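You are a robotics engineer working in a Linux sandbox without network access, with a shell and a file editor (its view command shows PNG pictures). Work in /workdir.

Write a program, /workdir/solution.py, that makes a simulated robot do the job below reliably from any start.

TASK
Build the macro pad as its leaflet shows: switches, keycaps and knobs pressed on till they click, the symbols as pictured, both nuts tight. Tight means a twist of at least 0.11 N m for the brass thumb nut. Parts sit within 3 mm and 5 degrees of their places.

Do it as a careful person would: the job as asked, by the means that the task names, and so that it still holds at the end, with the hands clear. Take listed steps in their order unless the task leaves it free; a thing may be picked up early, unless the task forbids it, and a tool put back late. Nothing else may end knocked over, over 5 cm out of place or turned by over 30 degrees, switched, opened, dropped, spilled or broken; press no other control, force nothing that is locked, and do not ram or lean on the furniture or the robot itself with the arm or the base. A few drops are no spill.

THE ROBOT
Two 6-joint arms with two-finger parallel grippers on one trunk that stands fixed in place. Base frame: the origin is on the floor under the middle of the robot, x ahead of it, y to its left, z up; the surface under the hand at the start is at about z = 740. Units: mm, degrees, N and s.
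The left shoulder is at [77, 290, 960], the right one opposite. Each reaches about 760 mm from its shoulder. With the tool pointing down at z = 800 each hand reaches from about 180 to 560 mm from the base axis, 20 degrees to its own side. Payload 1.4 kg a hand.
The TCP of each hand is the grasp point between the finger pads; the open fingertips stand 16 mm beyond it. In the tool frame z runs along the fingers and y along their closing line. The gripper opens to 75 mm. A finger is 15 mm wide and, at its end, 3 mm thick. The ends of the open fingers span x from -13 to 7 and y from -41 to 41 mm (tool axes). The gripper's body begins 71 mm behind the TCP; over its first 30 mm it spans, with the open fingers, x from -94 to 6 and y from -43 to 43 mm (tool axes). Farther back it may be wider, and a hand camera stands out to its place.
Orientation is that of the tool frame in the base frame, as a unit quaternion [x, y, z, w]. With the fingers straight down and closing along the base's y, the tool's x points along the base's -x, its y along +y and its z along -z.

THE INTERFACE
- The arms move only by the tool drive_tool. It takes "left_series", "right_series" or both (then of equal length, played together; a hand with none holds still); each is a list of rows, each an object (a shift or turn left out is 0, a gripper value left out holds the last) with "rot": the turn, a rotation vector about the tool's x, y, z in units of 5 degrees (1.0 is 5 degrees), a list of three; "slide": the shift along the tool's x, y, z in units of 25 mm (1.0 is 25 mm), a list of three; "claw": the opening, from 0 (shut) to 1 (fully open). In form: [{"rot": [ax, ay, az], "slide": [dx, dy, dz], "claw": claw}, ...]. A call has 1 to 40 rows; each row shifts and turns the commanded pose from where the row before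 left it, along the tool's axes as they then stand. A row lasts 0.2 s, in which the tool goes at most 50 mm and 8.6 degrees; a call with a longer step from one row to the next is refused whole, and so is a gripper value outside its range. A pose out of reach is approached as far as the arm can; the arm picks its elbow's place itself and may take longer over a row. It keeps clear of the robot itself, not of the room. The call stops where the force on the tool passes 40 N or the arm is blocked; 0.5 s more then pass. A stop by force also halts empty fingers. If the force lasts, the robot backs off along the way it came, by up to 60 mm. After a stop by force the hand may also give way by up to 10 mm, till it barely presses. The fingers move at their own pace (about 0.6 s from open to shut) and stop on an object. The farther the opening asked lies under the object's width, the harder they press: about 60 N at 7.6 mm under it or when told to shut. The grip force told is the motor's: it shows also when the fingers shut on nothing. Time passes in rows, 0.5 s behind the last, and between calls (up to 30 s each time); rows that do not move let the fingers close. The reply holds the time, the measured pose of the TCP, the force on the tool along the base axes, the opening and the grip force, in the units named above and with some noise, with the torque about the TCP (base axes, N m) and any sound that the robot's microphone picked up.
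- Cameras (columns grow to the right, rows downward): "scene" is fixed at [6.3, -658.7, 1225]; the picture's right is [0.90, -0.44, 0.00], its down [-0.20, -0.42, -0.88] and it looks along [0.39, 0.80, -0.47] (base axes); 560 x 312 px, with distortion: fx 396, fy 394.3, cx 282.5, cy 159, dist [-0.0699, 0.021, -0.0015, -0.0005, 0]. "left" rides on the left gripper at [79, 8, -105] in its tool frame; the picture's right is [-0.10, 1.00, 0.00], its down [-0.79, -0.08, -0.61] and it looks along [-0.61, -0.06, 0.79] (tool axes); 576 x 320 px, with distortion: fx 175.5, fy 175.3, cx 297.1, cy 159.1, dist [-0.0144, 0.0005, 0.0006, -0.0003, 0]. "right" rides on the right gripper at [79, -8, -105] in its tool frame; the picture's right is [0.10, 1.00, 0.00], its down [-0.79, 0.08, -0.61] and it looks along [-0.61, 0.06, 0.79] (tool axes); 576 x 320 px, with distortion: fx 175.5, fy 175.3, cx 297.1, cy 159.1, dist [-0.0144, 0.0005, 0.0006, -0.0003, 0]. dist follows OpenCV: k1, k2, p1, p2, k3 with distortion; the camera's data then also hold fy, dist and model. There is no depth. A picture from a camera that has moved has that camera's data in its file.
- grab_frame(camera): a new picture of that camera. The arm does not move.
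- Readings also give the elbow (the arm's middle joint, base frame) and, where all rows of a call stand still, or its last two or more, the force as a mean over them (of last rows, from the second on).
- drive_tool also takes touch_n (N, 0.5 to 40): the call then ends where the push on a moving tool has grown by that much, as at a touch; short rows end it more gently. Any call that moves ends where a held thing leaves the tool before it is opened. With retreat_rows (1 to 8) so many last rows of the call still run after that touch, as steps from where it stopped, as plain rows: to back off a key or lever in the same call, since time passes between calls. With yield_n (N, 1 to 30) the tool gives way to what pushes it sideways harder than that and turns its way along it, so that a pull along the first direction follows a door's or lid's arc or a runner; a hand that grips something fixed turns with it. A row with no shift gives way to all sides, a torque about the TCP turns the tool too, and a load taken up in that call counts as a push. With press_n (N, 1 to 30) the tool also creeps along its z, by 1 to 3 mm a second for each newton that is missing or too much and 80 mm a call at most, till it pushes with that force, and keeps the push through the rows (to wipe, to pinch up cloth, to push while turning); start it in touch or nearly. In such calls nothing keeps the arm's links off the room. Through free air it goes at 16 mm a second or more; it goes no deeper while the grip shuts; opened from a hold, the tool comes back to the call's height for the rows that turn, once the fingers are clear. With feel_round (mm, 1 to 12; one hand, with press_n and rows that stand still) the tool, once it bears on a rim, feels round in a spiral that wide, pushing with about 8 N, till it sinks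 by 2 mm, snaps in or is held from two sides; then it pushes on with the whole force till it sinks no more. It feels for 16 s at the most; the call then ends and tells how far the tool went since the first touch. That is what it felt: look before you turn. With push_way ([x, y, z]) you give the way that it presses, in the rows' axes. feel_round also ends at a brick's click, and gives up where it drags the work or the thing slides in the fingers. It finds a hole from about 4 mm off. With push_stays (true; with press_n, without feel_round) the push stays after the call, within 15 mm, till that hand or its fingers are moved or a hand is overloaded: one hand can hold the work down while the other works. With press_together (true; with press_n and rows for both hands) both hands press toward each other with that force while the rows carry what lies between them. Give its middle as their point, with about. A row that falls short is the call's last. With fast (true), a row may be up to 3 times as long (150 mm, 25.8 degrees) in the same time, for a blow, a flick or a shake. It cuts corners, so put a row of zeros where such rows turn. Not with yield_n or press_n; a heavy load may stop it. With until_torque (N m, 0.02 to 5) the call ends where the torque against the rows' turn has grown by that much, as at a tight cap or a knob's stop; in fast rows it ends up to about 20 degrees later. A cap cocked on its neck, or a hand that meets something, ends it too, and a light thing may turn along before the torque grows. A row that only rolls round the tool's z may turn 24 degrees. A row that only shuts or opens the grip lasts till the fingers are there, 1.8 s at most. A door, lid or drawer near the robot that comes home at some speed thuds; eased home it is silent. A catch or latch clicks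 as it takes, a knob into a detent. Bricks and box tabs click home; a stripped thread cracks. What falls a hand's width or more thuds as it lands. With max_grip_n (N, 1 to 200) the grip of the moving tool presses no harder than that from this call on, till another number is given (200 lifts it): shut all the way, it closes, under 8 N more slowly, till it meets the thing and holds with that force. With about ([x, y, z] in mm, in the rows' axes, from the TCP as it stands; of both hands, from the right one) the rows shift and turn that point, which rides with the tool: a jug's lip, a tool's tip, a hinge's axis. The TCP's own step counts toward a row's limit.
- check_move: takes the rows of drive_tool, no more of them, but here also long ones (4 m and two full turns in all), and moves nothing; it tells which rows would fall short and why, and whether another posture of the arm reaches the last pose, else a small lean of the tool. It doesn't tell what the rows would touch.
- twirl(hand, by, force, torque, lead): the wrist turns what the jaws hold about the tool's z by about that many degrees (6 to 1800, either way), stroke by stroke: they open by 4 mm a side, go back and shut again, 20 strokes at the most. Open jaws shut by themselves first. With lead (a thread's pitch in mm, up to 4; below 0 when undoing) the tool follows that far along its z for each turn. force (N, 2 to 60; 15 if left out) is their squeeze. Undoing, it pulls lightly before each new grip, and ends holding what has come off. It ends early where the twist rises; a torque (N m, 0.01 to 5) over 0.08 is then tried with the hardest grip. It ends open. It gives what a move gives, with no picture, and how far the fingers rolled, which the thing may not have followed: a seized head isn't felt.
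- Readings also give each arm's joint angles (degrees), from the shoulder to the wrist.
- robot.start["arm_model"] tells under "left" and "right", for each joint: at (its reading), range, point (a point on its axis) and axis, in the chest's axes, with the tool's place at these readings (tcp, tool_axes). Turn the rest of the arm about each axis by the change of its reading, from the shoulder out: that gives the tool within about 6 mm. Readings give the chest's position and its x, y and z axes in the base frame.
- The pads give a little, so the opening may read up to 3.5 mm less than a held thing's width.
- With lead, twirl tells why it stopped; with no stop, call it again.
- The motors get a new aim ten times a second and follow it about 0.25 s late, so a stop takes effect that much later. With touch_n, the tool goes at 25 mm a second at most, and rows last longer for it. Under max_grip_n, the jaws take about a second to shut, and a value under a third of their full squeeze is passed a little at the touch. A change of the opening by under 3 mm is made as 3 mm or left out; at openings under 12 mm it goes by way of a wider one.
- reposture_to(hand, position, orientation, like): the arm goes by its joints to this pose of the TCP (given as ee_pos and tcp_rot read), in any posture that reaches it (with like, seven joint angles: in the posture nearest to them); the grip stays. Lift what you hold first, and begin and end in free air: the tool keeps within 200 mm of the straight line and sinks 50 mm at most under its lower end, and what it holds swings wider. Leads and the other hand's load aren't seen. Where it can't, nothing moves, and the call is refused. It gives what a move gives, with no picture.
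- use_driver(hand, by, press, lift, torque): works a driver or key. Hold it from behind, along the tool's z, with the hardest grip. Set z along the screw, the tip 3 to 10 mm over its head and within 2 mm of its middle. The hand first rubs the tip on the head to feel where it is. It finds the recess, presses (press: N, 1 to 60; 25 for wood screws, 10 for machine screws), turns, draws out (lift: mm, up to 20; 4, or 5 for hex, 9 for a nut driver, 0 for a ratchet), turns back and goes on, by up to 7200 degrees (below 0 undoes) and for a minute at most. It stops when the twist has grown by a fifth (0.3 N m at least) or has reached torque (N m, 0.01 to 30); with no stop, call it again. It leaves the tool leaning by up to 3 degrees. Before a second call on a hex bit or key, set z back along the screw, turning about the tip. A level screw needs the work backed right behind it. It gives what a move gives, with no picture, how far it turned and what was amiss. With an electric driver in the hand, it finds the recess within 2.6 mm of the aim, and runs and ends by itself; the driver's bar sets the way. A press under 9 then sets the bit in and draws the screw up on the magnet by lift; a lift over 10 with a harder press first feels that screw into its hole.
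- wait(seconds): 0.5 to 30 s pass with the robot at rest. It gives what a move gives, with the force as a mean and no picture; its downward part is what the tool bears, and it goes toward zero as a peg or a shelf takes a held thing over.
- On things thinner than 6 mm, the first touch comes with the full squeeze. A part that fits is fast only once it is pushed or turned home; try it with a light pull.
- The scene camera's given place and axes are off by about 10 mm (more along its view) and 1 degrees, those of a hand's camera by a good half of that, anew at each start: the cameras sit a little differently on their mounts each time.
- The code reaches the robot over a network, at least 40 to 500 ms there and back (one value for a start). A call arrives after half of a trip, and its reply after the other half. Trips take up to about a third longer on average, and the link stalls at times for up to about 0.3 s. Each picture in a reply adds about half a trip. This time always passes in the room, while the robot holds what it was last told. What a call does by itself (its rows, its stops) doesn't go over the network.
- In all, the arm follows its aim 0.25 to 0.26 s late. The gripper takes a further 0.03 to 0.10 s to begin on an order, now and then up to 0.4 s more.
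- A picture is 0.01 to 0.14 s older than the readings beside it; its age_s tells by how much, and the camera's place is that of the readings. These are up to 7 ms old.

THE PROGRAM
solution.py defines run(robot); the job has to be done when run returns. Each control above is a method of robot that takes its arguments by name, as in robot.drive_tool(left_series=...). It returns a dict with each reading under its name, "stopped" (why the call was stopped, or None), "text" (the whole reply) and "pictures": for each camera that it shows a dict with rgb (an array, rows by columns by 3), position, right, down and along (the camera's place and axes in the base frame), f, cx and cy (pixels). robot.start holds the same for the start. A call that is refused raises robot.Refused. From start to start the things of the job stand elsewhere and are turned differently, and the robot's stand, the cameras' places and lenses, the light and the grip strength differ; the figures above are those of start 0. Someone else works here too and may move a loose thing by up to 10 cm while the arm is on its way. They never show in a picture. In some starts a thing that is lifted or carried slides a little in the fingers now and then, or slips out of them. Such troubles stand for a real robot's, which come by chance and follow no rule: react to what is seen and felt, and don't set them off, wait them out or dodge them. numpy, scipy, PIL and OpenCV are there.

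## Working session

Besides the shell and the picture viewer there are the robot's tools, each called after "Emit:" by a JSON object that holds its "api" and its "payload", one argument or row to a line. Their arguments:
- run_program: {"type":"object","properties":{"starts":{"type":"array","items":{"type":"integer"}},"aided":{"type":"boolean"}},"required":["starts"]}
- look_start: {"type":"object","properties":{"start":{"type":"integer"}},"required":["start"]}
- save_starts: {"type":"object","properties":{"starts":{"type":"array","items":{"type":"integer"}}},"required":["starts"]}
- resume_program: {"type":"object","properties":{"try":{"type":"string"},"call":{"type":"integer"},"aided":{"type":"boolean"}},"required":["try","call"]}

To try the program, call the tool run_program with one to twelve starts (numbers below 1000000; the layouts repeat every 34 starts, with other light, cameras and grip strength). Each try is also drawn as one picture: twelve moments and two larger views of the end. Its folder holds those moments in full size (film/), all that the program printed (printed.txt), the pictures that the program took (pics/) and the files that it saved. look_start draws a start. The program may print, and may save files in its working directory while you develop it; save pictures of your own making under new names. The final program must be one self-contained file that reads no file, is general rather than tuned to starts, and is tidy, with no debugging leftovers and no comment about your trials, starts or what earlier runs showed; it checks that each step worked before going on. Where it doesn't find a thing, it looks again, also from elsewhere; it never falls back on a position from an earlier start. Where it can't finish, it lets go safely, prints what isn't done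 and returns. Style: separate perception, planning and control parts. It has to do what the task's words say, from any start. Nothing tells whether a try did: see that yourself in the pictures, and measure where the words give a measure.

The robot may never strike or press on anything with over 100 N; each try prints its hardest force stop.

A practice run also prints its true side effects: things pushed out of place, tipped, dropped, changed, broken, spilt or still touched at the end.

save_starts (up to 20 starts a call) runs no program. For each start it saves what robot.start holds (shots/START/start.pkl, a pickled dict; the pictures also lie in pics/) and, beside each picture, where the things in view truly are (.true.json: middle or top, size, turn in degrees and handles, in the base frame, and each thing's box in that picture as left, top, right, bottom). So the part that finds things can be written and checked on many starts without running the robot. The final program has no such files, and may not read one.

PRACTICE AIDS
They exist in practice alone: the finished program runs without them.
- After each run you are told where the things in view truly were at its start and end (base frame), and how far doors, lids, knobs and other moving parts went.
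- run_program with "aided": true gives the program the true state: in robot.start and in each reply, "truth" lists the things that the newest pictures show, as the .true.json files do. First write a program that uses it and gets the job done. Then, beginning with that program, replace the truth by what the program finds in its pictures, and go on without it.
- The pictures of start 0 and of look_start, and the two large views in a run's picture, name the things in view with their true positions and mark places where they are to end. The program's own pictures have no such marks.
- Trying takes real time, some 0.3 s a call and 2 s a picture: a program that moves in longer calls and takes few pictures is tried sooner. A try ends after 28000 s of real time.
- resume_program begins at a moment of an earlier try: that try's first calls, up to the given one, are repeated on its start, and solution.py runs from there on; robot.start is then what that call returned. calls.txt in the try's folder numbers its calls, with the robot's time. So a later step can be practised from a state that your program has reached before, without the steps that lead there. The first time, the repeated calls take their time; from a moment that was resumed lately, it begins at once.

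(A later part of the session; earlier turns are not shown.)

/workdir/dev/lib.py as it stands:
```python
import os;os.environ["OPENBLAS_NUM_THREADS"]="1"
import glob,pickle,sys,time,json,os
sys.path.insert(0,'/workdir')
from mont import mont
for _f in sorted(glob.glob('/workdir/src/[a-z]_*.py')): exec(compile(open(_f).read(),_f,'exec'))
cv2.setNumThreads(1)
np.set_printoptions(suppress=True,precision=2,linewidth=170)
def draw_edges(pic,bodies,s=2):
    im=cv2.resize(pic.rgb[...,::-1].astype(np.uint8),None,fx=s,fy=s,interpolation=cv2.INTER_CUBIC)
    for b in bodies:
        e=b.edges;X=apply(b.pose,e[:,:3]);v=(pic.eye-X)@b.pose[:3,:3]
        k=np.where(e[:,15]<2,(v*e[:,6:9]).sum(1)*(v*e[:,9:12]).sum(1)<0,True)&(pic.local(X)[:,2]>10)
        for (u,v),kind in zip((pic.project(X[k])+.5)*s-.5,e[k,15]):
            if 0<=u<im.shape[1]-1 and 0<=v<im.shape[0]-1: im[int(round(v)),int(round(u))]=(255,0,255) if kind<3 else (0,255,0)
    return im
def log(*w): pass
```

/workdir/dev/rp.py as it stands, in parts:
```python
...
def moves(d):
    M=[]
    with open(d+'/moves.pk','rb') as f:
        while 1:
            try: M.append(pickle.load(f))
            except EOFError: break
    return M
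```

```bash
cd /workdir/runs; d=$(ls -d 054_start316*); sed -n 98,166p $d/log.txt | grep -v "locate\|reply" | cut -c1-200; sed -n 459,480p $d/log.txt | grep -v "locate\|reply" | cut -c1-200
```

```text
296 plan fit switch [-27.7 262.9 8.0]y47t0 (left y-43 l0 o25 sq1 c0.0) 0.01 -90.0 
298 hover 553 542 548 0 [-27.7 262.9 8.0]y46t0 [-27.1 262.4 6.5]y46t0 #298 <sw [-28 263 8] y47 t0>
328 closed 14.4 14.5 [0.6 -1.3 0.8][-0.2 -0.1 -0.0] [0.6 0.0 13.1] wanted [1.5 0.0 14.2] <sw [-28 263 8] y47 t0> case[18.1 4.6]-1.4
330    held 447 -1.24 0.00 0.00 
332    held 302 0.00 0.00 0.00 
341    held 365 -0.14 0.00 0.00 
341 gauge [-15.0 0.0] [0.6 0.7 -0.1] 4.00 [-0.2 0.0 12.3] #341 <sw [5 50 29] y-2 t6> case[17.9 4.3]-1.5
343    held 379 -0.02 0.00 0.00 
343 gauge [-15.0 0.0] [-1.5 0.3 0.1] 4.30 [-0.2 0.0 12.4] #343 <sw [3 49 29] y-2 t7> case[17.9 4.3]-1.5
348 peck [0.00 0.00] [-0.4 -0.7 -1.4] 3.30 0 #348 <sw [19 48 27] y-2 t7> case[17.8 4.2]-1.6
350    held 338 0.20 0.00 0.00 
350 pressed 0 1.86 0.20 #350 <sw [19 47 27] y-2 t9> case[17.8 4.2]-1.6
354    height 566 990 [0.9 -0.6 -4.1] [19.8 46.4 22.8]y88t25 (#354) 
356    height 470 925 [1.3 -0.0 -3.0] [20.4 47.8 25.1]y89t24 (#354 #356) 
358    height 394 935 [1.1 -0.3 -2.9] [20.3 47.7 25.1]y90t22 (#354 #356 #358) 
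358 seen None <sw [20 47 25] y-2 t24> case[18.0 4.1]-1.5
358 TROUBLE the switch is not in its seat 
365 inspect [19.1 48.1 21.8] 3 410 switch [20.3 48.9 27.9]y2t0 (#361 #363 #365) <sw [20 47 25] y-2 t24>
365 spots 
367    height 424 1017 [0.4 -0.1 -1.5] [18.7 48.3 27.7]y89t24 (#367) 
369    height 484 973 [1.1 -0.5 -2.7] [20.3 47.5 25.0]y89t24 (#367 #369) 
371    height 434 965 [0.9 -0.3 -2.6] [20.4 47.6 25.2]y89t23 (#367 #369 #371) 
371 seen None <sw [20 47 25] y-2 t24> case[18.2 4.0]-1.4
371 TROUBLE the switch is not in its seat 
378 inspect [19.2 48.0 21.8] 3 360 switch [21.0 47.6 27.9]y-1t0 (#374 #376 #378) <sw [20 47 25] y-2 t24>
378 spots 
380    height 496 1084 [0.5 0.9 -0.7] [19.6 49.9 28.4]y87t26 (#380) 
382    height 371 1065 [-0.0 -0.2 -2.2] [20.5 47.7 25.1]y89t23 (#380 #382) 
384    height 332 983 [0.0 -0.3 -2.2] [20.5 47.7 25.0]y88t23 (#380 #382 #384) 
384 seen None <sw [20 47 25] y-2 t24> case[18.3 3.9]-1.3
384 TROUBLE the switch is not in its seat 
391 inspect [19.3 47.9 21.8] 3 451 switch [21.0 46.9 27.9]y-2t0 (#387 #389 #391) <sw [20 47 25] y-2 t24>
391 spots 
391 plan fit switch [21.0 46.9 27.9]y-2t0 (left y-92 l10 o24 sq1 c0.5) 2.86 -90.0 
393 hover 517 517 783 0 [20.7 49.6 27.9]y-1t0 [20.8 49.6 27.7]y88t22 #393 <sw [20 47 25] y-2 t24>
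393 TROUBLE the switch is not where it was 
400 inspect [20.7 49.6 27.9] 3 447 switch [20.7 48.9 27.9]y-0t0 (#396 #398 #400) <sw [20 47 25] y-2 t24>
400 spots 
400 plan fit switch [20.7 48.9 27.9]y-0t0 (left y-90 l10 o24 sq1 c1.2) 3.10 -90.0 
402 hover 547 549 841 0 [20.4 49.7 27.9]y4t0 [20.7 48.9 26.8]y89t23 #402 <sw [20 47 25] y-2 t24>
402 TROUBLE the switch is not where it was 
409 inspect [20.4 49.7 27.9] 3 369 switch [20.5 46.6 27.9]y-4t0 (#405 #407 #409) <sw [20 47 25] y-2 t24>
409 spots 
409 plan fit switch [20.5 46.6 27.9]y-4t0 (left y-94 l0 o24 sq1 c0.5) 3.55 -90.0 
411 hover 590 585 842 0 [20.6 49.5 27.9]y0t0 [21.0 49.8 28.6]y89t23 #411 <sw [20 47 25] y-2 t24>
411 TROUBLE the switch is not where it was 
418 inspect [20.6 49.5 27.9] 3 440 switch [20.7 48.6 27.9]y3t0 (#414 #416 #418) <sw [20 47 25] y-2 t24>
418 spots 
418 plan fit switch [20.7 48.6 27.9]y3t0 (left y-87 l10 o24 sq1 c0.5) 1.95 -90.0 
420 hover 488 488 745 0 [20.7 49.5 27.9]y4t0 [20.6 50.7 28.9]y86t25 #420 <sw [20 47 25] y-2 t24>
420 TROUBLE the switch is not where it was 
427 inspect [20.7 49.5 27.9] 3 360 switch [20.5 49.3 27.9]y0t0 (#423 #425 #427) <sw [20 47 25] y-2 t24>
427 spots 
427 plan fit switch [-110.9 247.9 8.4]y71t0 (left y71 l10 o24 sq1 c2.3) 5.51 -90.0 
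429 hover 635 628 652 0 [-110.9 247.9 8.4]y71t0 [-110.5 249.1 6.5]y72t0 #429 <sw [-111 248 8] y161 t0>
437 closed 14.4 14.5 [0.2 -0.8 0.3][-0.1 0.4 -0.1] [4.6 0.0 14.4] wanted [3.1 0.0 15.0] <sw [-111 248 8] y161 t0> case[18.2 3.8]-1.3
439    held 580 -1.89 0.00 -0.00 
442    held 430 0.25 0.00 -0.00 
448    held 342 0.07 0.00 -0.00 
448 gauge [-15.0 0.0] [-1.8 -0.4 0.4] 3.10 [2.9 -0.0 14.0] #448 <sw [2 47 29] y-1 t4> case[18.1 3.9]-1.1
450    held 363 -0.23 0.00 -0.00 
450 gauge [-15.0 0.0] [1.3 -0.3 2.4] 5.90 [1.4 -0.0 16.7] #450 <sw [5 48 31] y-2 t4> case[18.1 3.9]-1.1
452    held 367 -0.07 0.00 -0.00 
452 gauge [-15.0 0.0] [1.3 -0.4 0.4] 3.10 [1.2 -0.0 17.1] #452 <sw [6 50 31] y-2 t4> case[18.1 3.9]-1.1
457 peck [0.00 0.00] [3.8 -2.8 7.2] 5.90 1 #457 <sw [23 48 38] y-1 t4> case[18.2 4.0]-1.1
459 DONE switch 3 clock 1010 real 1221 cpu 190
459 plan fit switch [108.1 163.4 8.0]y36t0 (left y-54 l20 o24 sq1 c0.0) 2.28 -90.0 
461 hover 582 581 582 0 [108.1 163.5 8.0]y37t0 [108.1 163.4 7.9]y37t0 #461 <sw [108 163 8] y-54 t0>
1586 hover 626 585 595 0 [-153.4 -360.9 -5.1]y-3t0 [-153.4 -361.3 -5.9]y-2t0 #1586 <blue [-154 -361 -6] y-2 t0>
1598 closed 16.8 17.8 [0.1 -0.2 0.1][0.0 0.2 0.2] [1.9 0.0 13.1] wanted [1.5 -0.0 13.0] <blue [-154 -361 -6] y-2 t0> case[22.4 4.5]-2.3
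1600    held 620 -0.62 0.16 -0.16 
1602    held 724 0.21 0.96 -1.12 
1608 put [-97.9 -150.5 6.8]y45t1 [2.0 0.4 -0.4][0.1 -0.4 0.3] <blue [-96 -151 10] y45 t1> case[22.5 4.5]-2.3
1610 plan fit blue keycap [-97.9 -150.5 6.4]y45t0 (left y45 l10 o28 sq1 c0.0) 1.53 -90.0 
1613 hover 583 567 569 0 [-97.0 -151.4 6.3]y45t0 [-96.9 -151.2 6.0]y45t0 #1613 <blue [-98 -151 6] y45 t0>
1651 TROUBLE the fingers do not get round the blue keycap 
1658 inspect [-96.8 -150.8 6.4] 3 720 blue keycap [-97.1 -150.9 6.6]y48t0 (#1654 #1656 #1658) <blue [-98 -151 6] y48 t0>
1658 spots 
1658 plan fit blue keycap [-97.1 -150.9 6.6]y48t0 (left y48 l0 o28 sq1 c4.2) 8.36 -90.0 
1660 hover 433 476 490 0 [-97.0 -150.9 6.6]y47t0 [-96.2 -150.2 5.0]y47t0 #1660 <blue [-98 -151 6] y48 t0>
1689 TROUBLE the fingers do not get round the blue keycap 
1697 inspect [-95.1 -153.1 6.6] 3 684 blue keycap [-95.2 -153.1 6.6]y46t0 (#1692 #1694 #1697) <blue [-96 -153 6] y46 t0>
1697 spots 
1697 plan fit blue keycap [-95.2 -153.1 6.6]y46t0 (left y46 l10 o28 sq1 c10.9) 14.7 -90.0 
1700 hover 570 560 572 0 [-95.2 -153.5 6.6]y46t0 [-94.4 -152.8 5.3]y46t0 #1700 <blue [-96 -153 6] y46 t0>
1723 closed 17.6 17.8 [-0.1 2.1 0.7][-0.5 -0.2 0.9] [0.1 0.0 13.1] wanted [2.7 -0.0 13.0] <blue [-94 -155 6] y49 t0> case[22.5 4.5]-2.3
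```

```bash
cd /workdir; cat src/h_arm.py
```

```text
# =============================================================================
# Control: one arm
# =============================================================================
class Trouble(Exception):
    """A step did not go as planned."""


class Missing(Trouble):
    """A thing is not where it was, or has left the fingers."""


class Arm:
    """Drives one arm in its joint space, against the joints' friction and softness."""
    STIFFNESS = np.array([80, 80, 80, 10, 10, 10.0])      # N m / rad
    STICKY = np.radians([0.5, 0.25, 0.3, 1.0, 1.0, 1.0])  # how readily each joint is used for a correction
    MOST_LEAD = np.radians([[-1], [1]]) * [1.0, 1.5, 1.5, 2.0, 2.0, 4.0]
    KICK = np.radians([0.2, 0.3, 0.4, 0.4, 0.4, 0.4])
    FRICTION = np.radians([0.28, 0.78, 0.47, 0.36, 0.45, 0.42])
    SAG = np.radians([0, -0.13, -0.15, 0.03, 0, 0])
    SAFE_Z = 75.0
    SHORT = "out of reach"

    def __init__(self, robot, hand, leaflet):
        self.robot, self.hand, self.leaflet = robot, hand, leaflet
        self.held, self.hold, self.mishaps = None, None, []
        self.clicks, self.parked, self.adrift = 0, False, False
        self.side = 1 if hand == "left" else -1
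        self.kinematics = Kinematics(robot.start, hand)
        self.model = HandModel(self.kinematics, Picture(robot.start["pictures"][hand]))
        self.q = self.aim = self.kinematics.zero
        self.command = self.kinematics.tool
        self.read(robot.start)

    @property
    def lead(self):
        return self.aim - self.q

    @property
    def tool(self):
        return self.model.tool(self.q, self.lead)

    @property
    def rest(self):
        """The aim at which every joint stays in the middle of its friction."""
        return self.q + self.SAG

    def band(self, q):
        """The leads at which the joints begin to move either way; the shoulder's friction grows with the reach."""
        reach = np.linalg.norm(self.kinematics.forward(q)[:2, 3] - self.kinematics.points[0, :2])
        return self.SAG + np.outer((-1, 1), self.FRICTION * (1, 0.1 + 0.9 * reach / 400, 1, 1, 1, 1))

    def read(self, reply):
        def value(name):
            return reply[f"{self.hand}_{name}"]

        q = np.radians(value("joint angles"))[Kinematics.JOINTS]
        T, J = self.kinematics.jacobian(q)
        error = difference(T, pose(Rotation.from_quat(value("tcp_rot")).as_matrix(), value("ee_pos")))
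        weight = np.r_[np.full(3, 15.0), np.full(3, 1000.0)]
        J = J * weight[:, None]
        q += np.linalg.solve(J.T @ J + 1500 ** 2 * np.eye(6), J.T @ (weight * error))
        self.model.moved(q - self.q)
        self.q = q
        self.opening, self.grip = value("opening"), value("grip_force")
        log("read", self, np.array(value("contact_force")), np.array(value("wrist_torque")))
        sounds = [line for line in reply["text"].splitlines() if line.startswith("heard")]
        self.clicks += sum("snap" in line or "click" in line for line in sounds)
        log("reply", self, reply)

    def margin(self, T):
        return self.kinematics.margin(self.model.joints(T))

    def resync(self):
        """After a stop, the command lies near the readings."""
        self.aim, self.command, self.adrift = self.q, self.kinematics.forward(self.q), True

    def anchor(self):
        """Sets the command to a known pose again, in free air."""
        self.rise(max(0, self.SAFE_Z - self.tool[2, 3]))
        aim, self.adrift = self.rest, False
        T = self.kinematics.forward(aim)
        with suppress(self.robot.Refused):
            reply = self.robot.reposture_to(hand=self.hand, position=T[:3, 3].tolist(),
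                                            orientation=Rotation.from_matrix(T[:3, :3]).as_quat().tolist(),
                                            like=np.degrees(np.insert(aim, 2, 0)).tolist())
            self.aim, self.command = aim, T
            self.read(reply)
            self.check_hold(reply["stopped"])

    def play(self, aims, opening=None, **options):
        """Commands these joint angles, a row each. Returns why the arm stopped early, if it did."""
        path, command, last = [], self.command, self.aim
        for aim in aims:
            size = difference(command, self.kinematics.forward(aim))
            count = int(max(np.linalg.norm(size[:3]) / 42, np.degrees(np.linalg.norm(size[3:])) / 7.5)) + 1
            for i in range(1, count + 1):
                q = last + (aim - last) * i / count
                step = inverse(command) @ self.kinematics.forward(q)
                step[:3, 3] = step[:3, 3].round(1)
                rot = (np.degrees(log_rot(step[:3, :3])) / 5).round(2)
                row = {"rot": rot.tolist(), "slide": (step[:3, 3] / 25).tolist()}
                if opening is not None:
                    row["claw"] = float(np.clip(opening / WIDEST, 0, 1))
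                command = command @ pose(exp_rot(np.radians(rot) * 5), step[:3, 3])
                path.append((row, q, command))
            last = aim
        for i in range(0, len(path), 40):
            part = path[i:i + 40]
            reply = self.robot.drive_tool(**{f"{self.hand}_series": [row for row, _, _ in part]}, **options)
            self.read(reply)
            _, self.aim, self.command = part[-1]
            stopped = reply["stopped"] or (self.SHORT if self.SHORT in reply["text"] else None)
            if stopped:
                self.resync()
            self.check_hold(stopped)
            if stopped:
                return stopped
        return None

    def check_hold(self, stopped):
        """What has left the fingers is taken to lie somewhere under them."""
        if self.held and (self.opening < 9 or "left the tool" in (stopped or "")):
            lost, self.held = self.held, None
            lost.pose = shifted(lost.pose, ((self.tool @ self.hold)[:3, 3] - lost.pose[:3, 3]) * (1, 1, 0))
            lost.lost = True
            raise Missing("something has slipped out of the fingers")

    def fingers(self, opening, rows=1, **options):
        return self.play([self.rest] * rows, opening, **options)

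    def follow(self, joints, opening=None, **options):
        """Goes through these joint angles, aiming ahead of each by as much as friction holds back."""
        lead, last, aims, run = self.lead, self.q, [], np.zeros(6)
        for q in joints:
            step = q - last
            run = np.where(run * step > 0, run, 0) + step
            lead = np.clip(lead + np.where(np.abs(run) > 0.003, 4 * step, 0), *self.band(q))
            aims.append(q + lead)
            last = q
        return self.play(aims, opening, **options)

    def crowding(self, tools):
        """A cost that grows as the hand nears the robot's own plinth or shoulder."""
        room = np.minimum(self.plinth_room(tools), self.shoulder_room(tools))
        return np.where(room > 4, (np.maximum(28 - room, 0) / 7) ** 2, np.inf)

    def wariness(self, tools):
        """A cost for poses like those in which something has gone wrong."""
        cost = np.zeros(tools.shape[:-2])
        for T in self.mishaps:
            turned = (3 - (tools[..., :3, :3] * T[:3, :3]).sum((-1, -2))) / np.radians(12) ** 2
            cost += 7 * np.exp(-turned - ((tools[..., :3, 3] - T[:3, 3]) ** 2).sum(-1) / 35 ** 2)
        return cost

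    def plinth_room(self, tools):
        points = outer_points(inverse(self.model.base) @ tools)
        u, v = points[..., 0] - PLINTH[0], points[..., 2] - PLINTH[1]
        return (np.hypot(np.maximum(u, 0), np.maximum(v, 0)) + np.minimum(np.maximum(u, v), 0)).min(-1)

    def shoulder_room(self, tools):
        camera = (inverse(self.model.base) @ tools @ self.model.mount)[..., :2, 3]
        return np.linalg.norm(camera - self.kinematics.points[0, :2], axis=-1) - SHOULDER_ROOM

    def within_reach(self, T):
        """The pose, drawn toward the shoulder as far as it takes to reach it."""
        inward = unit((apply(self.model.base, self.kinematics.points[0]) - T[:3, 3]) * (1, 1, 0))
        poses = np.array([shifted(T, inward * d) for d in range(0, 80, 3)])
        return poses[np.argmax(np.minimum(self.margin(poses), 3))]

    def eased(self, T, floor):
        """A pose on the way, moved clear of the things on the table, the leaflet and the robot."""
        T = raised(T, max(0, floor - T[2, 3]))
        T = shifted(T, self.leaflet.normal * max(0, 22 - self.leaflet.room(T)))
        T = shifted(T, np.array([0.7, 0, 0.7]) * max(0, 22 - self.plinth_room(T)))
        return self.within_reach(shifted(T, np.array([1.2, 0, 0]) * max(0, 15 - self.shoulder_room(T))))

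    @staticmethod
    def line(start, end, step):
        """Poses along the straight line between two."""
        way = difference(start, end)
        count = int(max(np.linalg.norm(way[:3]), np.degrees(np.linalg.norm(way[3:])) * 4) / step) + 1
        return np.array([nudged(start, way * (i + 1) / count) for i in range(count)])

    def slide(self, T, step=10.0, **options):
        """A straight move."""
        joints = self.model.joints(self.line(self.tool, T, step))
        if self.kinematics.margin(joints).min() < -5:
            raise Trouble("a pose is out of reach")
        return self.follow(joints, **options)

    def route(self, T, height):
        """Joint angles for the way up, across at this height and down to the pose."""
        now = self.tool
        tops = [raised(P, max(0, height - P[2, 3])) for P in (now, T)]
        up, down = ([self.within_reach(P) for P in self.line(*ends, 12)] for ends in ((now, tops[0]), (T, tops[1])))
        start, end = self.model.joints(np.array([up[-1], down[-1]]))
        count = int(np.degrees(np.abs(end - start) * (2, 2, 1.5, 1, 1, 1)).max() / 7) + 1
        across = []
        for i in range(1, count):
            q = start + (end - start) * i / count
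            eased = self.model.joints(self.eased(self.model.tool(q), height))
            across.append(eased if self.kinematics.margin(eased) > 0 and np.abs(eased - q).max() < 1 else q)
        return [*self.model.joints(np.array(up)), *across, end, *self.model.joints(np.array(down[::-1] + [T]))]

    def travel(self, T, opening=None):
        """Goes to the pose over the things on the table; where the arm falls short on the way, it tries higher."""
        if self.adrift:
            self.anchor()
        for height in (self.SAFE_Z, self.SAFE_Z + 30):
            stopped = self.follow(self.route(T, height), opening)
            if not stopped or stopped == self.SHORT and np.linalg.norm(self.error(T)[:3]) < 20:
                return
            if stopped != self.SHORT:
                break
            if self.crowding(self.tool) > 0:
                self.slide(shifted(self.tool, (30, 0, 10)))
        raise Trouble(f"the {self.hand} arm was stopped: {stopped}")

    def rise(self, height):
        return self.slide(self.within_reach(raised(self.tool, height)), 5)

    def park(self):
        """Goes out of the other arm's way, high over the table's side."""
        if not self.parked:
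            self.travel(self.model.base @ pose(tool_down(20 * self.side), (260, 450 * self.side, 960)))
            self.parked = True

    def correct(self, error, point):
        """One small step that takes out this error of a point of the hand, by the nimbler joints."""
        weight = np.r_[np.full(3, 1 / 0.4), np.full(3, 1 / np.radians(1.0))]
        J = self.model.jacobian(self.q, self.lead, point) * weight[:, None]
        scale = self.STICKY * max(1.0, np.linalg.norm(error[:3]) / 3, np.degrees(np.linalg.norm(error[3:])))
        step = np.linalg.solve(J.T @ J + np.diag(scale ** -2), J.T @ (weight * error))
        band = self.band(self.q)
        edge_lead = np.where(step > 0, band[1], band[0])
        wanted = np.clip(np.abs(step) / np.radians(0.15), 0, 1)
        slack = np.maximum((0.5 * edge_lead - self.lead) * np.sign(step), 0) * np.sign(step)
        lead = self.lead + 0.8 * step + wanted ** 2 * slack
        return self.play([self.q + np.clip(lead, *(band + self.MOST_LEAD))])

    def settle(self, T, across=0.7, along=1.0, point=(0, 0, 10), tries=12):
        """Corrects till a point of the hand is within these distances, level and in height, of its goal.
        A stretched arm is unsteady and is given more leeway."""
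        leeway = np.interp(np.degrees(self.q[2] - self.kinematics.offsets[2]), (14, 26), (2.5, 1))
        across, along = leeway * across, leeway * along
        for attempt in range(tries + 1):
            error = self.error(T, point)
            if (np.linalg.norm(error[:2]) < across and abs(error[2]) < along
                    and np.linalg.norm(error[3:]) < np.radians(1.5)):
                return True
            if attempt < tries:
                error[2] = np.sign(error[2]) * max(abs(error[2]) - along / 3, 0)
                if self.correct(error, apply(self.tool, point)):
                    break
        return False

    def error(self, T, point=(0, 0, 10)):
        offset = pose(p=point)
        return difference(self.tool @ offset, T @ offset)

    def peck(self, T, trim, lift, depth):
        """Lifts the hand and lowers it through the pose T. Every joint makes its last move the same way each
        time, so the hand lands where it did before, but for the change of `trim`."""
        above, through, below = self.model.joints(np.array([raised(T, h) for h in (lift, 1.5, -depth)]))
        way = np.where(np.abs(below - above) > 0.002, np.sign(below - above), (1, 1, 1, 1, -1, 1))
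        ahead, back = (np.where(way * side < 0, *self.band(through)) for side in (1, -1))
        extra = np.linalg.solve(self.model.jacobian(self.q, 0, T[:3, 3]), trim)
        out = above - way * np.maximum(self.KICK - np.abs(through - above), 0) + back + extra
        down = [through + (below - through) * share + ahead + extra for share in np.linspace(0, 1, 4)]
        return self.play([self.q + back + extra, out, out, down[0], *down])

    def load(self, force, point, torque=(0, 0, 0)):
        """The change of aim with which the hand pushes with this force (N) and torque (N m) at a point."""
        J = self.model.jacobian(self.q, self.lead, point)
        return J.T @ np.r_[np.asarray(force) / 1000, torque] / self.STIFFNESS
```

```bash
cd /workdir/dev; export OMP_NUM_THREADS=1 OPENBLAS_NUM_THREADS=1; python - <<'E'
from rp import *
d=glob.glob('/workdir/runs/054_start316*')[0]
np.set_printoptions(precision=2,suppress=True,linewidth=200)
for m in moves(d):
    if 1612<=m['n']<=1652:
        print(m['n'],m['by'],len(m['aims']),'dq',np.degrees(m['q']-m['q0']),'lead0',np.degrees(m['aims'][-1]-m['q0']),'lead1',np.degrees(m['aims'][-1]-m['q']),'z %.1f'%m['z'],m['stopped'] or '')
        last=m
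print(np.degrees(last['q']),np.degrees(last['band']))
E
```

```text
1612 follow 12 dq [ 86.18  65.71 -68.63   3.25   8.33 110.93] lead0 [ 86.17  64.85 -66.83   2.28   8.37 110.83] lead1 [-0.01 -0.86  1.8  -0.97  0.03 -0.1 ] z 43.2 
1614 follow 4 dq [-0.12  1.51  1.29 -2.23 -0.09 -0.02] lead0 [-0.59  1.45  2.15 -2.56 -0.82 -0.74] lead1 [-0.46 -0.06  0.86 -0.33 -0.73 -0.71] z 24.5 
1615 correct 1 dq [-0.25 -0.15 -0.06  0.22 -0.22 -0.11] lead0 [-0.71 -0.87 -0.49  0.52 -0.88 -0.88] lead1 [-0.46 -0.72 -0.43  0.3  -0.66 -0.77] z 25.3 
1616 correct 1 dq [-0.   -0.22 -0.96  0.77  0.01 -0.  ] lead0 [-0.53 -0.96 -0.58  0.49 -0.73 -0.87] lead1 [-0.53 -0.73  0.38 -0.29 -0.74 -0.87] z 31.6 
1617 correct 1 dq [-0.18  0.11  0.06 -0.28 -0.27 -0.59] lead0 [-0.59 -0.2   0.44 -0.12 -0.72 -0.94] lead1 [-0.41 -0.3   0.38  0.16 -0.45 -0.35] z 31.0 
1618 correct 1 dq [0.08 0.01 0.48 0.27 0.06 0.33] lead0 [-0.35 -0.23  0.43  0.43 -0.43  0.16] lead1 [-0.43 -0.24 -0.05  0.16 -0.49 -0.17] z 28.9 
1619 correct 1 dq [-0.06  0.83 -1.94  0.12 -0.07  0.06] lead0 [-0.43 -0.23 -0.06 -0.44 -0.41 -0.11] lead1 [-0.37 -1.06  1.88 -0.56 -0.34 -0.18] z 29.7 
1620 correct 1 dq [0.05 0.14 0.98 0.66 0.06 0.01] lead0 [-0.27 -1.09  1.82  0.89 -0.18 -0.28] lead1 [-0.32 -1.23  0.84  0.22 -0.24 -0.29] z 24.2 
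1621 correct 1 dq [ 0.06 -0.41 -2.35 -0.07  0.    0.02] lead0 [-0.28 -1.55 -0.53 -0.36 -0.17 -0.35] lead1 [-0.34 -1.14  1.83 -0.29 -0.18 -0.36] z 38.2 
1622 correct 1 dq [-0.04  1.2  -0.08  1.53  0.19 -0.08] lead0 [-0.35  0.88  1.82  0.95  0.2  -0.45] lead1 [-0.31 -0.32  1.9  -0.58  0.02 -0.37] z 28.3 
1624 correct 1 dq [ 0.23  0.92 -0.86  0.54 -0.    0.25] lead0 [ 0.17 -0.32  1.82 -0.77 -0.16 -0.04] lead1 [-0.06 -1.24  2.68 -1.32 -0.15 -0.29] z 24.3 
1625 correct 1 dq [-0.08 -0.2  -2.12 -0.54  0.02 -0.07] lead0 [-0.03 -1.54 -0.49 -1.4  -0.22 -0.35] lead1 [ 0.05 -1.34  1.64 -0.85 -0.24 -0.28] z 35.4 
1626 correct 1 dq [ 0.11  0.95  0.08  2.12 -0.11 -0.2 ] lead0 [ 0.26  0.65  1.82  1.45 -0.29 -0.32] lead1 [ 0.16 -0.3   1.74 -0.67 -0.18 -0.12] z 27.2 
1627 correct 1 dq [ 0.04  0.74 -1.99  0.78 -0.02  0.2 ] lead0 [ 0.22 -0.65  1.5  -1.02 -0.16  0.26] lead1 [ 0.18 -1.39  3.49 -1.8  -0.15  0.05] z 28.8 
1628 correct 1 dq [ 0.07  0.19 -0.91  0.18  0.04 -0.02] lead0 [ 0.22 -1.41  1.82 -1.58 -0.07  0.  ] lead1 [ 0.15 -1.6   2.73 -1.76 -0.11  0.02] z 31.0 
1629 correct 1 dq [ 0.04  0.23 -2.05  2.37  0.07  0.02] lead0 [ 0.12 -1.59  1.82  0.66 -0.04 -0.07] lead1 [ 0.08 -1.81  3.87 -1.7  -0.11 -0.09] z 38.0 
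1630 correct 1 dq [-0.01  1.   -0.3  -1.21  0.   -0.04] lead0 [-0.01  0.91  1.82 -2.28 -0.02 -0.11] lead1 [-0.   -0.09  2.12 -1.07 -0.02 -0.06] z 31.1 
1631 correct 1 dq [-0.13  0.47  0.98  1.29 -0.    0.02] lead0 [-0.16 -0.08  1.82  0.91  0.02 -0.12] lead1 [-0.03 -0.55  0.84 -0.39  0.02 -0.14] z 22.5 
1633 follow 5 dq [ 0.12 -5.18  8.98 -9.43  0.02 -1.88] lead0 [ -0.18  -6.74  12.11 -10.64  -0.09  -2.38] lead1 [-0.3  -1.56  3.13 -1.2  -0.1  -0.5 ] z 28.6 
1634 correct 1 dq [-0.24 -0.3   0.6  -0.5  -0.12  0.  ] lead0 [-0.58  0.97  1.82  0.73 -0.19 -0.59] lead1 [-0.34  1.26  1.22  1.23 -0.07 -0.59] z 30.3 
1635 correct 1 dq [-0.06  0.04  0.12  0.17 -0.3  -0.02] lead0 [-0.45  1.88  1.82  1.86 -0.05 -0.7 ] lead1 [-0.39  1.84  1.7   1.7   0.25 -0.68] z 29.5 
1636 correct 1 dq [-0.06 -0.12  0.3  -0.06  0.03 -0.01] lead0 [-0.48  2.4   1.82  2.17  0.53 -0.79] lead1 [-0.42  2.52  1.52  2.23  0.5  -0.78] z 29.2 
1637 correct 1 dq [-0.07  0.02  0.   -0.1  -0.11 -0.03] lead0 [-0.46  2.4   1.82  2.39  0.79 -0.89] lead1 [-0.39  2.38  1.82  2.49  0.9  -0.85] z 29.0 
1638 correct 1 dq [ 0.01 -0.04  0.07 -0.02  0.09 -0.05] lead0 [-0.38  2.4   1.82  2.39  1.28 -0.94] lead1 [-0.39  2.44  1.75  2.41  1.19 -0.89] z 29.0 
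1639 correct 1 dq [ 0.   -0.01  0.03  0.04 -0.   -0.  ] lead0 [-0.39  2.4   1.82  2.39  1.5  -0.94] lead1 [-0.39  2.42  1.79  2.35  1.5  -0.93] z 29.0 
1640 correct 1 dq [-0.01  0.04 -0.08  0.01  0.   -0.02] lead0 [-0.39  2.4   1.82  2.39  1.82 -0.98] lead1 [-0.38  2.36  1.9   2.38  1.82 -0.96] z 29.0 
1641 correct 1 dq [ 0.01  0.05 -0.14  0.18  0.01  0.01] lead0 [-0.36  2.4   1.82  2.39  2.13 -1.  ] lead1 [-0.37  2.35  1.96  2.21  2.12 -1.01] z 29.1 
1643 correct 1 dq [ 0.22  0.16 -0.27  1.    0.3   4.58] lead0 [-0.08  2.4   1.82  2.39  2.44  4.42] lead1 [-0.3   2.24  2.09  1.39  2.14 -0.16] z 29.9 
1644 correct 1 dq [-0.14 -0.16  0.29  0.24  0.07  1.62] lead0 [-0.38  2.4   1.82  2.13  2.17  1.26] lead1 [-0.24  2.56  1.53  1.89  2.1  -0.36] z 29.9 
1645 correct 1 dq [ 0.14  0.46 -0.88  0.58  0.03  0.04] lead0 [-0.09  2.4   1.82  2.3   1.93 -0.56] lead1 [-0.23  1.94  2.7   1.72  1.9  -0.61] z 29.7 
1646 correct 1 dq [ 0.06  0.62 -1.33  0.71  0.01 -0.03] lead0 [-0.28  2.4   1.82  2.14  1.61 -0.85] lead1 [-0.34  1.78  3.15  1.43  1.59 -0.82] z 30.0 
1647 correct 1 dq [-0.24  0.14 -0.2   0.27 -0.03 -0.09] lead0 [-0.46  2.34  1.82  1.96  1.29 -1.05] lead1 [-0.23  2.2   2.02  1.69  1.32 -0.96] z 29.7 
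1648 correct 1 dq [ 0.04  0.91 -1.98  1.23 -0.08 -0.13] lead0 [ 0.08  2.4   1.82  2.14  1.21 -1.14] lead1 [ 0.03  1.5   3.8   0.91  1.28 -1.  ] z 30.3 
1649 correct 1 dq [ 0.19  1.45 -2.83  1.49  0.1  -0.35] lead0 [ 0.28  2.05  1.82  1.38  1.32 -1.09] lead1 [ 0.09  0.6   4.65 -0.12  1.22 -0.74] z 29.6 
1650 correct 1 dq [ 0.04  0.09 -0.94  0.64  0.03  0.56] lead0 [0.11 1.1  1.82 0.9  1.08 0.38] lead1 [ 0.06  1.    2.76  0.26  1.05 -0.18] z 33.0 
1652 follow 5 dq [-0.05 -3.18  2.13  1.84  0.06  0.03] lead0 [-0.02 -5.58  4.    1.01  0.35 -0.23] lead1 [ 0.03 -2.4   1.87 -0.83  0.3  -0.26] z 47.7 
[ 52.07  70.96  31.17  76.29  97.68 103.33] [[-0.28 -1.15 -0.62 -0.33 -0.45 -0.42]
 [ 0.28  0.89  0.32  0.39  0.45  0.42]]
```

```bash
cd /workdir; sed -n 128,427p src/g_planning.py
```

```text
def room_cost(room):
    return np.where(room > -0.5, np.maximum(2.5 - room, 0) ** 2, np.inf)


def reach_cost(arm, tools, hover=HOVER, ease=16.0):
    """A stretched arm is unsteady: the cost grows as the joints' margin falls under `ease`."""
    above = tools.copy()
    above[..., 2, 3] += hover
    margin = np.minimum(arm.margin(tools), arm.margin(above) + 3)
    cost = np.where(margin > 1, (np.maximum(ease - margin, 0) / 5) ** 2, np.inf)
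    return cost + arm.crowding(tools) + arm.wariness(tools)


def lean_cost(leans):
    """The more the hand leans, the flatter the camera looks at the work."""
    return np.where(leans > 0, leans / 14 + (np.maximum(leans - 28, 0) / 8) ** 2, -leans / 9)


def tool_poses(R, middles, offset):
    """Tool poses of orientations R that have a part's middle at this offset; stacks are broadcast."""
    places = middles - (R @ np.asarray(offset, float)[..., None])[..., 0]
    T = np.zeros(places.shape[:-1] + (4, 4))
    T[..., :3, :3], T[..., :3, 3], T[..., 3, 3] = R, places, 1
    return T


def pad_point(lean):
    """Where a part's middle should lie between the finger pads: near the lowest corner of a leaning hand."""
    return np.stack(np.broadcast_arrays(1.5 + 2.5 * np.clip(np.divide(lean, 20), -1.4, 1), 0.0, 13.0), -1)


def square_yaws(kind, R):
    """The yaws of the tool at which the fingers close squarely on the part's sides."""
    if not kind.period and abs(R[2, 2]) > 0.97:
        return YAWS
    normals = R.T[:2] if kind.period else [unit(np.cross(UP, R[:, 2]))]
    return np.array([wrap(np.degrees(np.arctan2(-n[0], n[1])) + half) for n in normals if abs(n[2]) < 0.5
                     for half in (0, 180)])


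def squared(kind, R):
    """The part's orientation in the tool frame once the fingers have pressed its sides flat."""
    normal = max(R.T[:2], key=lambda n: abs(n[1])) if kind.period else unit(np.eye(3)[1] - R[1, 2] * R[:, 2])
    return exp_rot(np.cross(normal * np.sign(normal[1]), (0, 1, 0))) @ R


def free_spots(solids):
    """Places on the mat, off the case's way, where a part may be put down, and a cost for the cramped ones."""
    spots = np.array([(x, y, 8) for x in np.arange(-96, 97, 24.0) for y in np.arange(-275, 276, 25.0)])
    spots = spots[~inside(spots, (90, 160), (CASE_X, 0))]
    room = np.min([distance(spots, solid) for solid in solids[1:]], axis=0)
    return spots[room > 21], 0.1 * np.maximum(45 - room[room > 21], 0)


def free_spot(arm, solids):
    """A pose of the tool, as it leans now, in which it sets the held part down on a free place."""
    spots, cramped = free_spots(solids)
    axes = np.array([rot_z(yaw) @ arm.tool[:3, :3] for yaw in YAWS])
    tools = tool_poses(axes, spots[:, None], arm.hold[:3, 3])
    costs = reach_cost(arm, tools) + cramped[:, None] + np.linalg.norm(spots - arm.tool[:3, 3], axis=1)[:, None] / 200
    tools, costs = tools.reshape(-1, 4, 4), costs.ravel()
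    best = np.argsort(costs)[:60]
    return tools[best[(costs[best] + np.minimum(room_cost(clearance(tools[best], 28, solids[1:])), 50)).argmin()]]


class Grip:
    """One way to take a part: the arm, the tool's pose and the part's pose in the tool frame."""

    def __init__(self, arm, part, tool, yaw, lean, opening, square, cost):
        self.arm, self.tool, self.yaw, self.lean = arm, tool, yaw, lean
        self.opening, self.square, self.cost = opening, square, cost
        self.hold = inverse(tool) @ part.pose
        if square:
            self.hold[:3, :3] = squared(part.kind, self.hold[:3, :3])


class Planner:
    """Chooses the next pick of a part, and either its seat or a free spot on the mat to take it to.
    After failures, `whim` adds chance to the costs, so that other ways get their turn."""
    SHIFTS = [((0, 0, 0), 0.0), ((0, 0, 1.4), 0.7), ((-2.5, 0, 0.5), 2.0), ((2.5, 0, 0.5), 2.0),
              ((2.5, 0, 3.5), 9.0)]
    GAPS = [(5.0, 0.0), (3.0, 1.5), (1.8, 4.0)]

    def __init__(self, arms, solids, part, seat, whim):
        self.arms, self.solids, self.part, self.kind, self.seat = arms, solids, part, part.kind, seat
        self.whim = whim
        self.grips = list(self._grips(1.0, YAWS)) or list(self._grips(0.3, np.arange(-180, 180, 5.0)))
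        self.entries = [self._entry_costs(arm) for arm in arms]

    def _grips(self, care, yaws):
        R, middle = self.part.pose[:3, :3], self.part.pose[:3, 3]
        true_yaws = square_yaws(self.kind, R)
        others = [yaw for yaw in yaws if np.abs(wrap(true_yaws - yaw)).min(initial=90) > 10]
        if abs(R[2, 2]) < 0.97:
            others += list(wrap(true_yaws + 90))
        for i, yaw in enumerate(np.r_[true_yaws, others]):
            square = i < len(true_yaws)
            skew = abs(wrap(true_yaws - yaw, 90)).min(initial=20)
            leans = LEANS if square else LEANS[2:]
            width = np.ptp(self.kind.points @ (R.T @ tool_down(yaw)[:, 1]))
            axes = np.array([tool_down(yaw, lean) for lean in leans])
            offsets = pad_point(leans * (R[2, 2] > 0.97 or not square))[:, None] + [shift for shift, _ in self.SHIFTS]
            shallow = np.where(leans, 2.0, 1.2) * (self.kind is SWITCH and self.part.upright)
            tools = tool_poses(axes[:, None], middle + np.outer(shallow, UP)[:, None], offsets)
            flat = tools.reshape(-1, 4, 4)
            reach = [reach_cost(arm, tools) for arm in self.arms]
            if not np.isfinite(reach).any():
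                continue
            shut = clearance(flat, width, self.solids, care)
            costs = np.array([room_cost(np.minimum(clearance(flat, width + 2 * gap, self.solids, care), shut)) + extra
                              for gap, extra in self.GAPS]).reshape(len(self.GAPS), *tools.shape[:2])
            costs += np.array([extra for _, extra in self.SHIFTS]) + skew / 6
            for arm, arm_cost in zip(self.arms, reach):
                for j, lean in enumerate(leans):
                    total = costs[:, j] + arm_cost[j]
                    gap, shift = np.unravel_index(total.argmin(), total.shape)
                    if np.isfinite(total.min()):
                        yield Grip(arm, self.part, tools[j, shift], yaw, lean, width + 2 * self.GAPS[gap][0], square,
                                   total.min() + self.whim())

    def _entry_costs(self, arm):
        """The cost of fitting the part, for each yaw (from the case's) and lean of the tool."""
        entry = self.seat.at(self.seat.mouth)
        tools = tool_poses(self.seat.case.pose[:3, :3] @ DOWN, entry[:3, 3], pad_point(LEANS))
        cost = reach_cost(arm, tools, 12, 23) + lean_cost(LEANS)
        possible = np.isfinite(cost)
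        tools[..., 2, 3] -= 3
        room = clearance(tools[possible], self.kind.width + 2, self.solids)
        cost[possible] += np.where(room > -2.5, np.maximum(2 - room, 0), np.inf)
        return cost + self.whim(cost.shape)

    def _fits(self, spin):
        """The yaws, as indices, at which a tool that is turned by `spin` from the part can fit it."""
        if not self.kind.period:
            return np.arange(len(YAWS))
        return np.flatnonzero(np.abs(wrap(YAWS - spin - self.seat.YAW, self.kind.period)) < 7.6)

    def _entry(self, arm, R, yaw, lean):
        """The least cost, and the yaw for it, of fitting an upright part of orientation R from this grip."""
        fits = self._fits(yaw - yaw_of(R))
        costs = self.entries[self.arms.index(arm)][fits, np.searchsorted(LEANS, lean)]
        return costs.min(), YAWS[fits[costs.argmin()]]

    def direct(self):
        """The best way straight to the seat: (cost, grip, yaw of the tool there)."""
        ways = [(np.inf, None, None)]
        for grip in self.grips if self.part.upright else []:
            if grip.square:
                cost, yaw = self._entry(grip.arm, self.part.pose, grip.yaw, grip.lean)
                ways.append((grip.cost + cost, grip, yaw))
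        return min(ways, key=lambda way: way[0])

    def _landing(self, R):
        """The tilt in which a part let go in this orientation comes to rest, and the risk that it does not."""
        tilt = tilt_of(R)
        rest = min(self.kind.rests, key=lambda rest: abs(rest - tilt) - 6 * (rest == 0))
        return rest, ((rest - tilt) / 11) ** 2 + 8 * (abs(rest - tilt) > 33)

    def _next_grips(self, R):
        """For a part at rest in orientation R: (arm's index, yaw, lean's index, cost of what is then left)."""
        tilt = tilt_of(R)
        for yaw in square_yaws(self.kind, R):
            for j, lean in enumerate(LEANS):
                for i, arm in enumerate(self.arms):
                    if tilt < 1:
                        left = self._entry(arm, R, yaw, lean)[0]
                    else:
                        turned = [tool_down(0, end) @ tool_down(yaw, lean).T @ R for end in LEANS[[0, -1]]]
                        left = min(REGRASP_COST * (1.5 + 1.5 * np.ceil(rest / 110) + 3 * (rest > tilt - 20)) + risk
                                   for rest, risk in map(self._landing, turned))
                    if np.isfinite(left):
                        yield i, yaw, j, left

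    def staged(self):
        """The best way to a spot on the mat that brings the part nearer to its seat: (cost, grip, tool's pose)."""
        spots, cramped = free_spots(self.solids)
        tools = tool_poses(DOWN, spots[:, None, None], pad_point(0))
        reach = np.array([reach_cost(arm, tools) for arm in self.arms])
        prospects, ways = {}, []
        for grip in self.grips:
            for j, lean in enumerate(LEANS):
                R = tool_down(0, lean) @ grip.hold[:3, :3]
                rest, risk = self._landing(R)
                if lean != grip.lean and (self.part.upright or not grip.square):
                    continue
                if tilt_of(R) % 180 > 0.1:
                    R = turn(unit(np.cross(UP, R[:, 2])), np.radians(rest - tilt_of(R))) @ R
                yaws = np.r_[square_yaws(self.kind, R)[:1], yaw_of(R) * bool(self.kind.period)]
                key = rest, *np.rint(wrap(yaws) / 15), *np.rint(R[:, 2])
                if key not in prospects:
                    prospects[key] = np.full(reach.shape[1:3], np.inf)
                    for i, yaw, k, left in self._next_grips(R):
                        costs = np.roll(reach[i, :, :, k], -round(yaw / 15), axis=1) + left
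                        prospects[key] = np.minimum(prospects[key], costs)
                costs = reach[self.arms.index(grip.arm), :, :, j] + prospects[key]
                costs = costs + cramped[:, None] + np.linalg.norm(spots - self.part.pose[:3, 3], axis=1)[:, None] / 300
                costs += grip.cost + risk + REGRASP_COST + abs(lean) / 40
                for best in np.argsort(costs, axis=None)[:6 + 400 // len(self.grips)]:
                    spot, yaw = np.unravel_index(best, costs.shape)
                    ways.append((costs[spot, yaw], grip, spots[spot], DOWN[yaw, j]))
        best = np.inf, None, None
        for cost, grip, spot, axes in sorted(ways, key=lambda way: way[0]):
            if cost >= best[0]:
                break
            tool = resting(self.kind, axes @ grip.hold[:3, :3], spot) @ inverse(grip.hold)
            tool[2, 3] += max(0, 1.2 - apply(tool, hand_points(0)[0])[:, 2].min())
            cost += room_cost(clearance(tool[None], grip.opening, self.solids[1:]) - 1)[0]
            best = min(best, (cost, grip, tool), key=lambda way: way[0])
        return best


SIGHTS = [(rot_y(-23) @ UP, 0.0), (rot_y(-6) @ UP, 3.0)]   # lines from the camera clear of the fingers; their cost
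LOOK_OPENING = 20.0


def best_view(arms, solids, point, distances, others, whim):
    """The arm and the tool's pose for a picture of the point, from another side than these pictures."""
    ways = []
    for arm, (rank, far), (sight, extra) in product(arms, enumerate(distances), SIGHTS):
        tools = tool_poses(DOWN[:, 2:].reshape(-1, 3, 3), point, arm.model.mount[:3, 3] + far * sight)
        rays = tools[:, :3, :3] @ sight
        cost = reach_cost(arm, tools, 0) + 2 * arm.crowding(tools) + whim(len(tools))
        cost += extra + 2 * rank + 3 * arm.parked + ((np.degrees(np.arccos(-rays[:, 2])) - 35) / 14) ** 2
        cost += tools[:, :2, 0] @ (np.clip(point[:2], -BOARD + 60, BOARD - 60) - point[:2]) / 60
        for other in others:
            cost += 8 * np.exp(-((rays - unit(point - other.eye)) ** 2).sum(1) / 0.5 ** 2)
        cost += 10 * behind(point - 3 * UP, point - far * rays, [solid[:2] for solid in solids])
        cost[(tools[:, 2] @ (FINGER_FRONT, 0, FINGER_TIP, 1)) < point[2] + 17.5] = np.inf
        ways += [(value, arm, tool) for value, tool in zip(cost, tools) if np.isfinite(value)]
    for _, arm, tool in sorted(ways, key=lambda way: way[0]):
        if arm.leaflet.room(tool) > 20 and clearance(tool[None], LOOK_OPENING, solids)[0] > 7:
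            return arm, tool
    return None, None


def best_grasp(arms, solids, places, yaws, openings, offset, whim):
    """The cheapest way to have a point of the hand at each of these poses in turn: (cost, arm, yaw, lean)."""
    leans = LEANS[3:8]
    axes = np.array([[tool_down(yaw, lean) for lean in leans] for yaw in yaws])
    tools = np.array([T @ tool_poses(axes, np.zeros(3), offset) for T in places])
    room = np.min([clearance(tools[0].reshape(-1, 4, 4), opening, solids) for opening in openings], axis=0)
    costs = np.array([reach_cost(arm, tools, 15, 23).sum(0) for arm in arms])
    costs += room_cost(room).reshape(axes.shape[:2]) + lean_cost(leans) + whim(costs.shape)
    arm, yaw, lean = np.unravel_index(costs.argmin(), costs.shape)
    return costs.min(), arms[arm], yaws[yaw], leans[lean]


class FrameGrip:
    """One way to take the wooden frame: across its whole width, or by the bar on one `side` of its window.
    Where it lies on something, the fingers have to stay `higher`. Where it lies aslant, they may stay `plumb`."""
    PAD = np.array([1.5, 0.0, 9.0])

    def __init__(self, cell, side, along, higher, plumb, whim):
        frame, self.whole = cell.frame.pose, not side
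        self.width = 2 * PLATE[0] if self.whole else PLATE[0] - WINDOW[0]
        self.point, self.opening = np.array([side * (PLATE[0] + WINDOW[0]) / 2, along, 0]), self.width + 10
        axes = frame[:3, :3].T @ rot_z(yaw_of(frame)) if plumb else np.eye(3)
        self.place = pose(axes, self.point + FRAME_HEIGHT / 2 * UP) @ pose(p=higher * UP)
        places = [T @ self.place for T in (frame, raised(cell.case.pose, 8) if self.whole else FRAME_HOME)]
        self.cost, self.arm, yaw, lean = best_grasp(cell.arms, cell.solids(cell.frame), places, (-90, 90),
                                                    (self.opening, self.width - 3), self.PAD, whim)
        self.cost += (along / 14) ** 2 + 2.5 * higher + 15 * abs(side) + plumb * (8 + 3 * higher)
        self.hand = tool_poses(tool_down(yaw, lean), np.zeros(3), self.PAD)

    def tool(self, height=0.0):
        """The tool's pose in the frame's axes, this far before the grip."""
        return self.place @ raised(self.hand, height)


def best_frame_grip(cell, whim):
    heights = (0, 4.5, 6.5)
    ways = [*product([0], (0, -15, 15, -30, 30), heights, [False]), *product((-1, 1), (25, 40), heights, (False, True))]
    return min((FrameGrip(cell, *way, whim) for way in ways), key=lambda grip: grip.cost)


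def fingertip(lean):
    """The lowest point of the shut fingers."""
    return np.array([1.5 + 5.5 * np.sign(lean), 0, FINGER_TIP])


def nut_tool(middle, yaw, lean):
    """The tool's pose for turning a nut by its knurled rim."""
    return tool_poses(tool_down(yaw, lean), middle + 2 * UP, pad_point(lean) - 1.5 * UP)


def best_stroke(arms, solids, middle):
    """The longest easy stroke round a nut: the arm, the tool's lean and its yaws, clockwise."""
    yaws, ways = np.arange(200, -201, -5.0), []
    for lean in LEANS[3:7]:
        tools = np.array([nut_tool(middle, yaw, lean) for yaw in yaws])
        free = clearance(tools, NUT.width + 9, solids) > 0
        for arm in arms:
            easy = np.r_[False, free & (arm.margin(tools) > 9) & (arm.crowding(tools) < 4), False]
            for first, last in np.flatnonzero(np.diff(easy)).reshape(-1, 2):
                spare = max(0, last - first - (25 if lean else 37)) // 2
                stroke = yaws[first + spare:last - spare]
                ways.append((np.ptp(stroke) - 2 * lean + spare, arm, lean, stroke))
    return max(ways, key=lambda way: way[0], default=(0, None, 0, []))[1:]
```

```bash
cd /workdir; grep -n "class Kinematics" -A95 src/a_geometry.py | cut -d- -f2-; grep -h origin runs/054_start316*/log.txt
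```

```text
119:class Kinematics:
    """One arm's six joints, from the model that the robot gives at the start."""
    JOINTS = [0, 1, 3, 4, 5, 6]

    def __init__(self, start, hand):
        model = start["arm_model"][hand]
        chest = pose(np.array(start["chest axes"], float).T, start["chest position"])
        self.zero = np.radians(model["at"])[self.JOINTS]
        self.low, self.high = np.radians(model["range"])[self.JOINTS].T
        self.points = apply(chest, np.array(model["point"])[self.JOINTS])
        self.axes = unit(np.array(model["axis"])[self.JOINTS] @ chest[:3, :3].T)
        axes = Rotation.from_matrix(chest[:3, :3] @ np.array(model["tool_axes"]).T).as_matrix()
        self.tool = pose(axes, apply(chest, model["tcp"]))
        wrist = self.points[4] + self.axes[4] * ((self.points[5] - self.points[4]) @ self.axes[4])
        outward = unit(np.cross(self.axes[1], UP))
        self.wrist = apply(inverse(self.tool), wrist)
        self.links = self._flat(np.diff(np.vstack([self.points[:4], wrist]), axis=0), outward)
        self.swing = self._flat(self.axes[4], outward)
        self.offsets = self.zero - self._angles(self.tool[:3, :3], self.tool[:3, 3])[0]

    def chain(self, q):
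        """Tool pose, and the axis and a point of every joint."""
        R, p, axes, points = np.eye(3), np.zeros(3), [], []
        for axis, point, angle in zip(self.axes, self.points, q - self.zero):
            axes.append(R @ axis)
            points.append(R @ point + p)
            R = R @ turn(axis, angle)
            p = points[-1] - R @ point
        return pose(R, p) @ self.tool, np.array(axes), np.array(points)

    def forward(self, q):
        return self.chain(q)[0]

    def jacobian(self, q):
        T, a, points = self.chain(q)
        r = T[:3, 3] - points
        swing = a[:, [1, 2, 0]] * r[:, [2, 0, 1]] - a[:, [2, 0, 1]] * r[:, [1, 2, 0]]
        return T, np.vstack([swing.T, a.T])

    def _flat(self, v, outward):
        """A vector in the arm's upright plane as a complex number."""
        return (v * outward).sum(-1) + 1j * v[..., 2]

    def _angles(self, R, p):
        """The joint angles but for a constant each, in closed form, and the elbow's cosine."""
        wrist = R @ self.wrist + p - self.points[0]
        outward = unit(wrist * (1, 1, 0))
        side = np.cross(UP, outward)
        roll = R @ (self.axes[5] @ self.tool[:3, :3])
        swing = unit(np.cross(side, roll)) * np.sign(np.cross(self.axes[1], self.axes[5]) @ self.axes[4])
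        pitch = self._flat(swing, outward) / self.swing
        span = self._flat(wrist, outward) - self.links[0] - self.links[3] * pitch
        upper, lower = np.abs(self.links[1:3])
        cosine = (np.abs(span) ** 2 - upper ** 2 - lower ** 2) / (2 * upper * lower)
        elbow = np.arccos(np.clip(cosine, -1, 1))
        shoulder = -np.angle(span) - np.angle(upper + lower * np.exp(1j * elbow))

        def between(a, b, axis):
            return np.arctan2((np.cross(a, b) * axis).sum(-1), (a * b).sum(-1))

        return np.stack([np.arctan2(outward[..., 1], outward[..., 0]) * self.axes[0, 2], shoulder, elbow,
                         -np.angle(pitch) - shoulder - elbow, between(side, roll, swing),
                         between(swing, R[..., 0], roll)], -1), cosine

    def solve(self, T):
        """Joint angles for one tool pose or a stack of them; out of reach, the elbow's is overstretched."""
        q, cosine = self._angles(T[..., :3, :3], T[..., :3, 3])
        q[..., 2] -= np.clip(cosine - 1, 0, 1)
        middle = (self.low + self.high) / 2
        return middle + wrap(q + self.offsets - middle, 2 * np.pi)

    def margin(self, q):
        """How far (degrees) the joints stay from their limits and the elbow from being stretched."""
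        limits = np.minimum(q - self.low, self.high - q).min(-1)
        return np.degrees(np.minimum(limits, q[..., 2] - self.offsets[2] - 0.2))
0 origin [475.0 30.0 752.0] 
```

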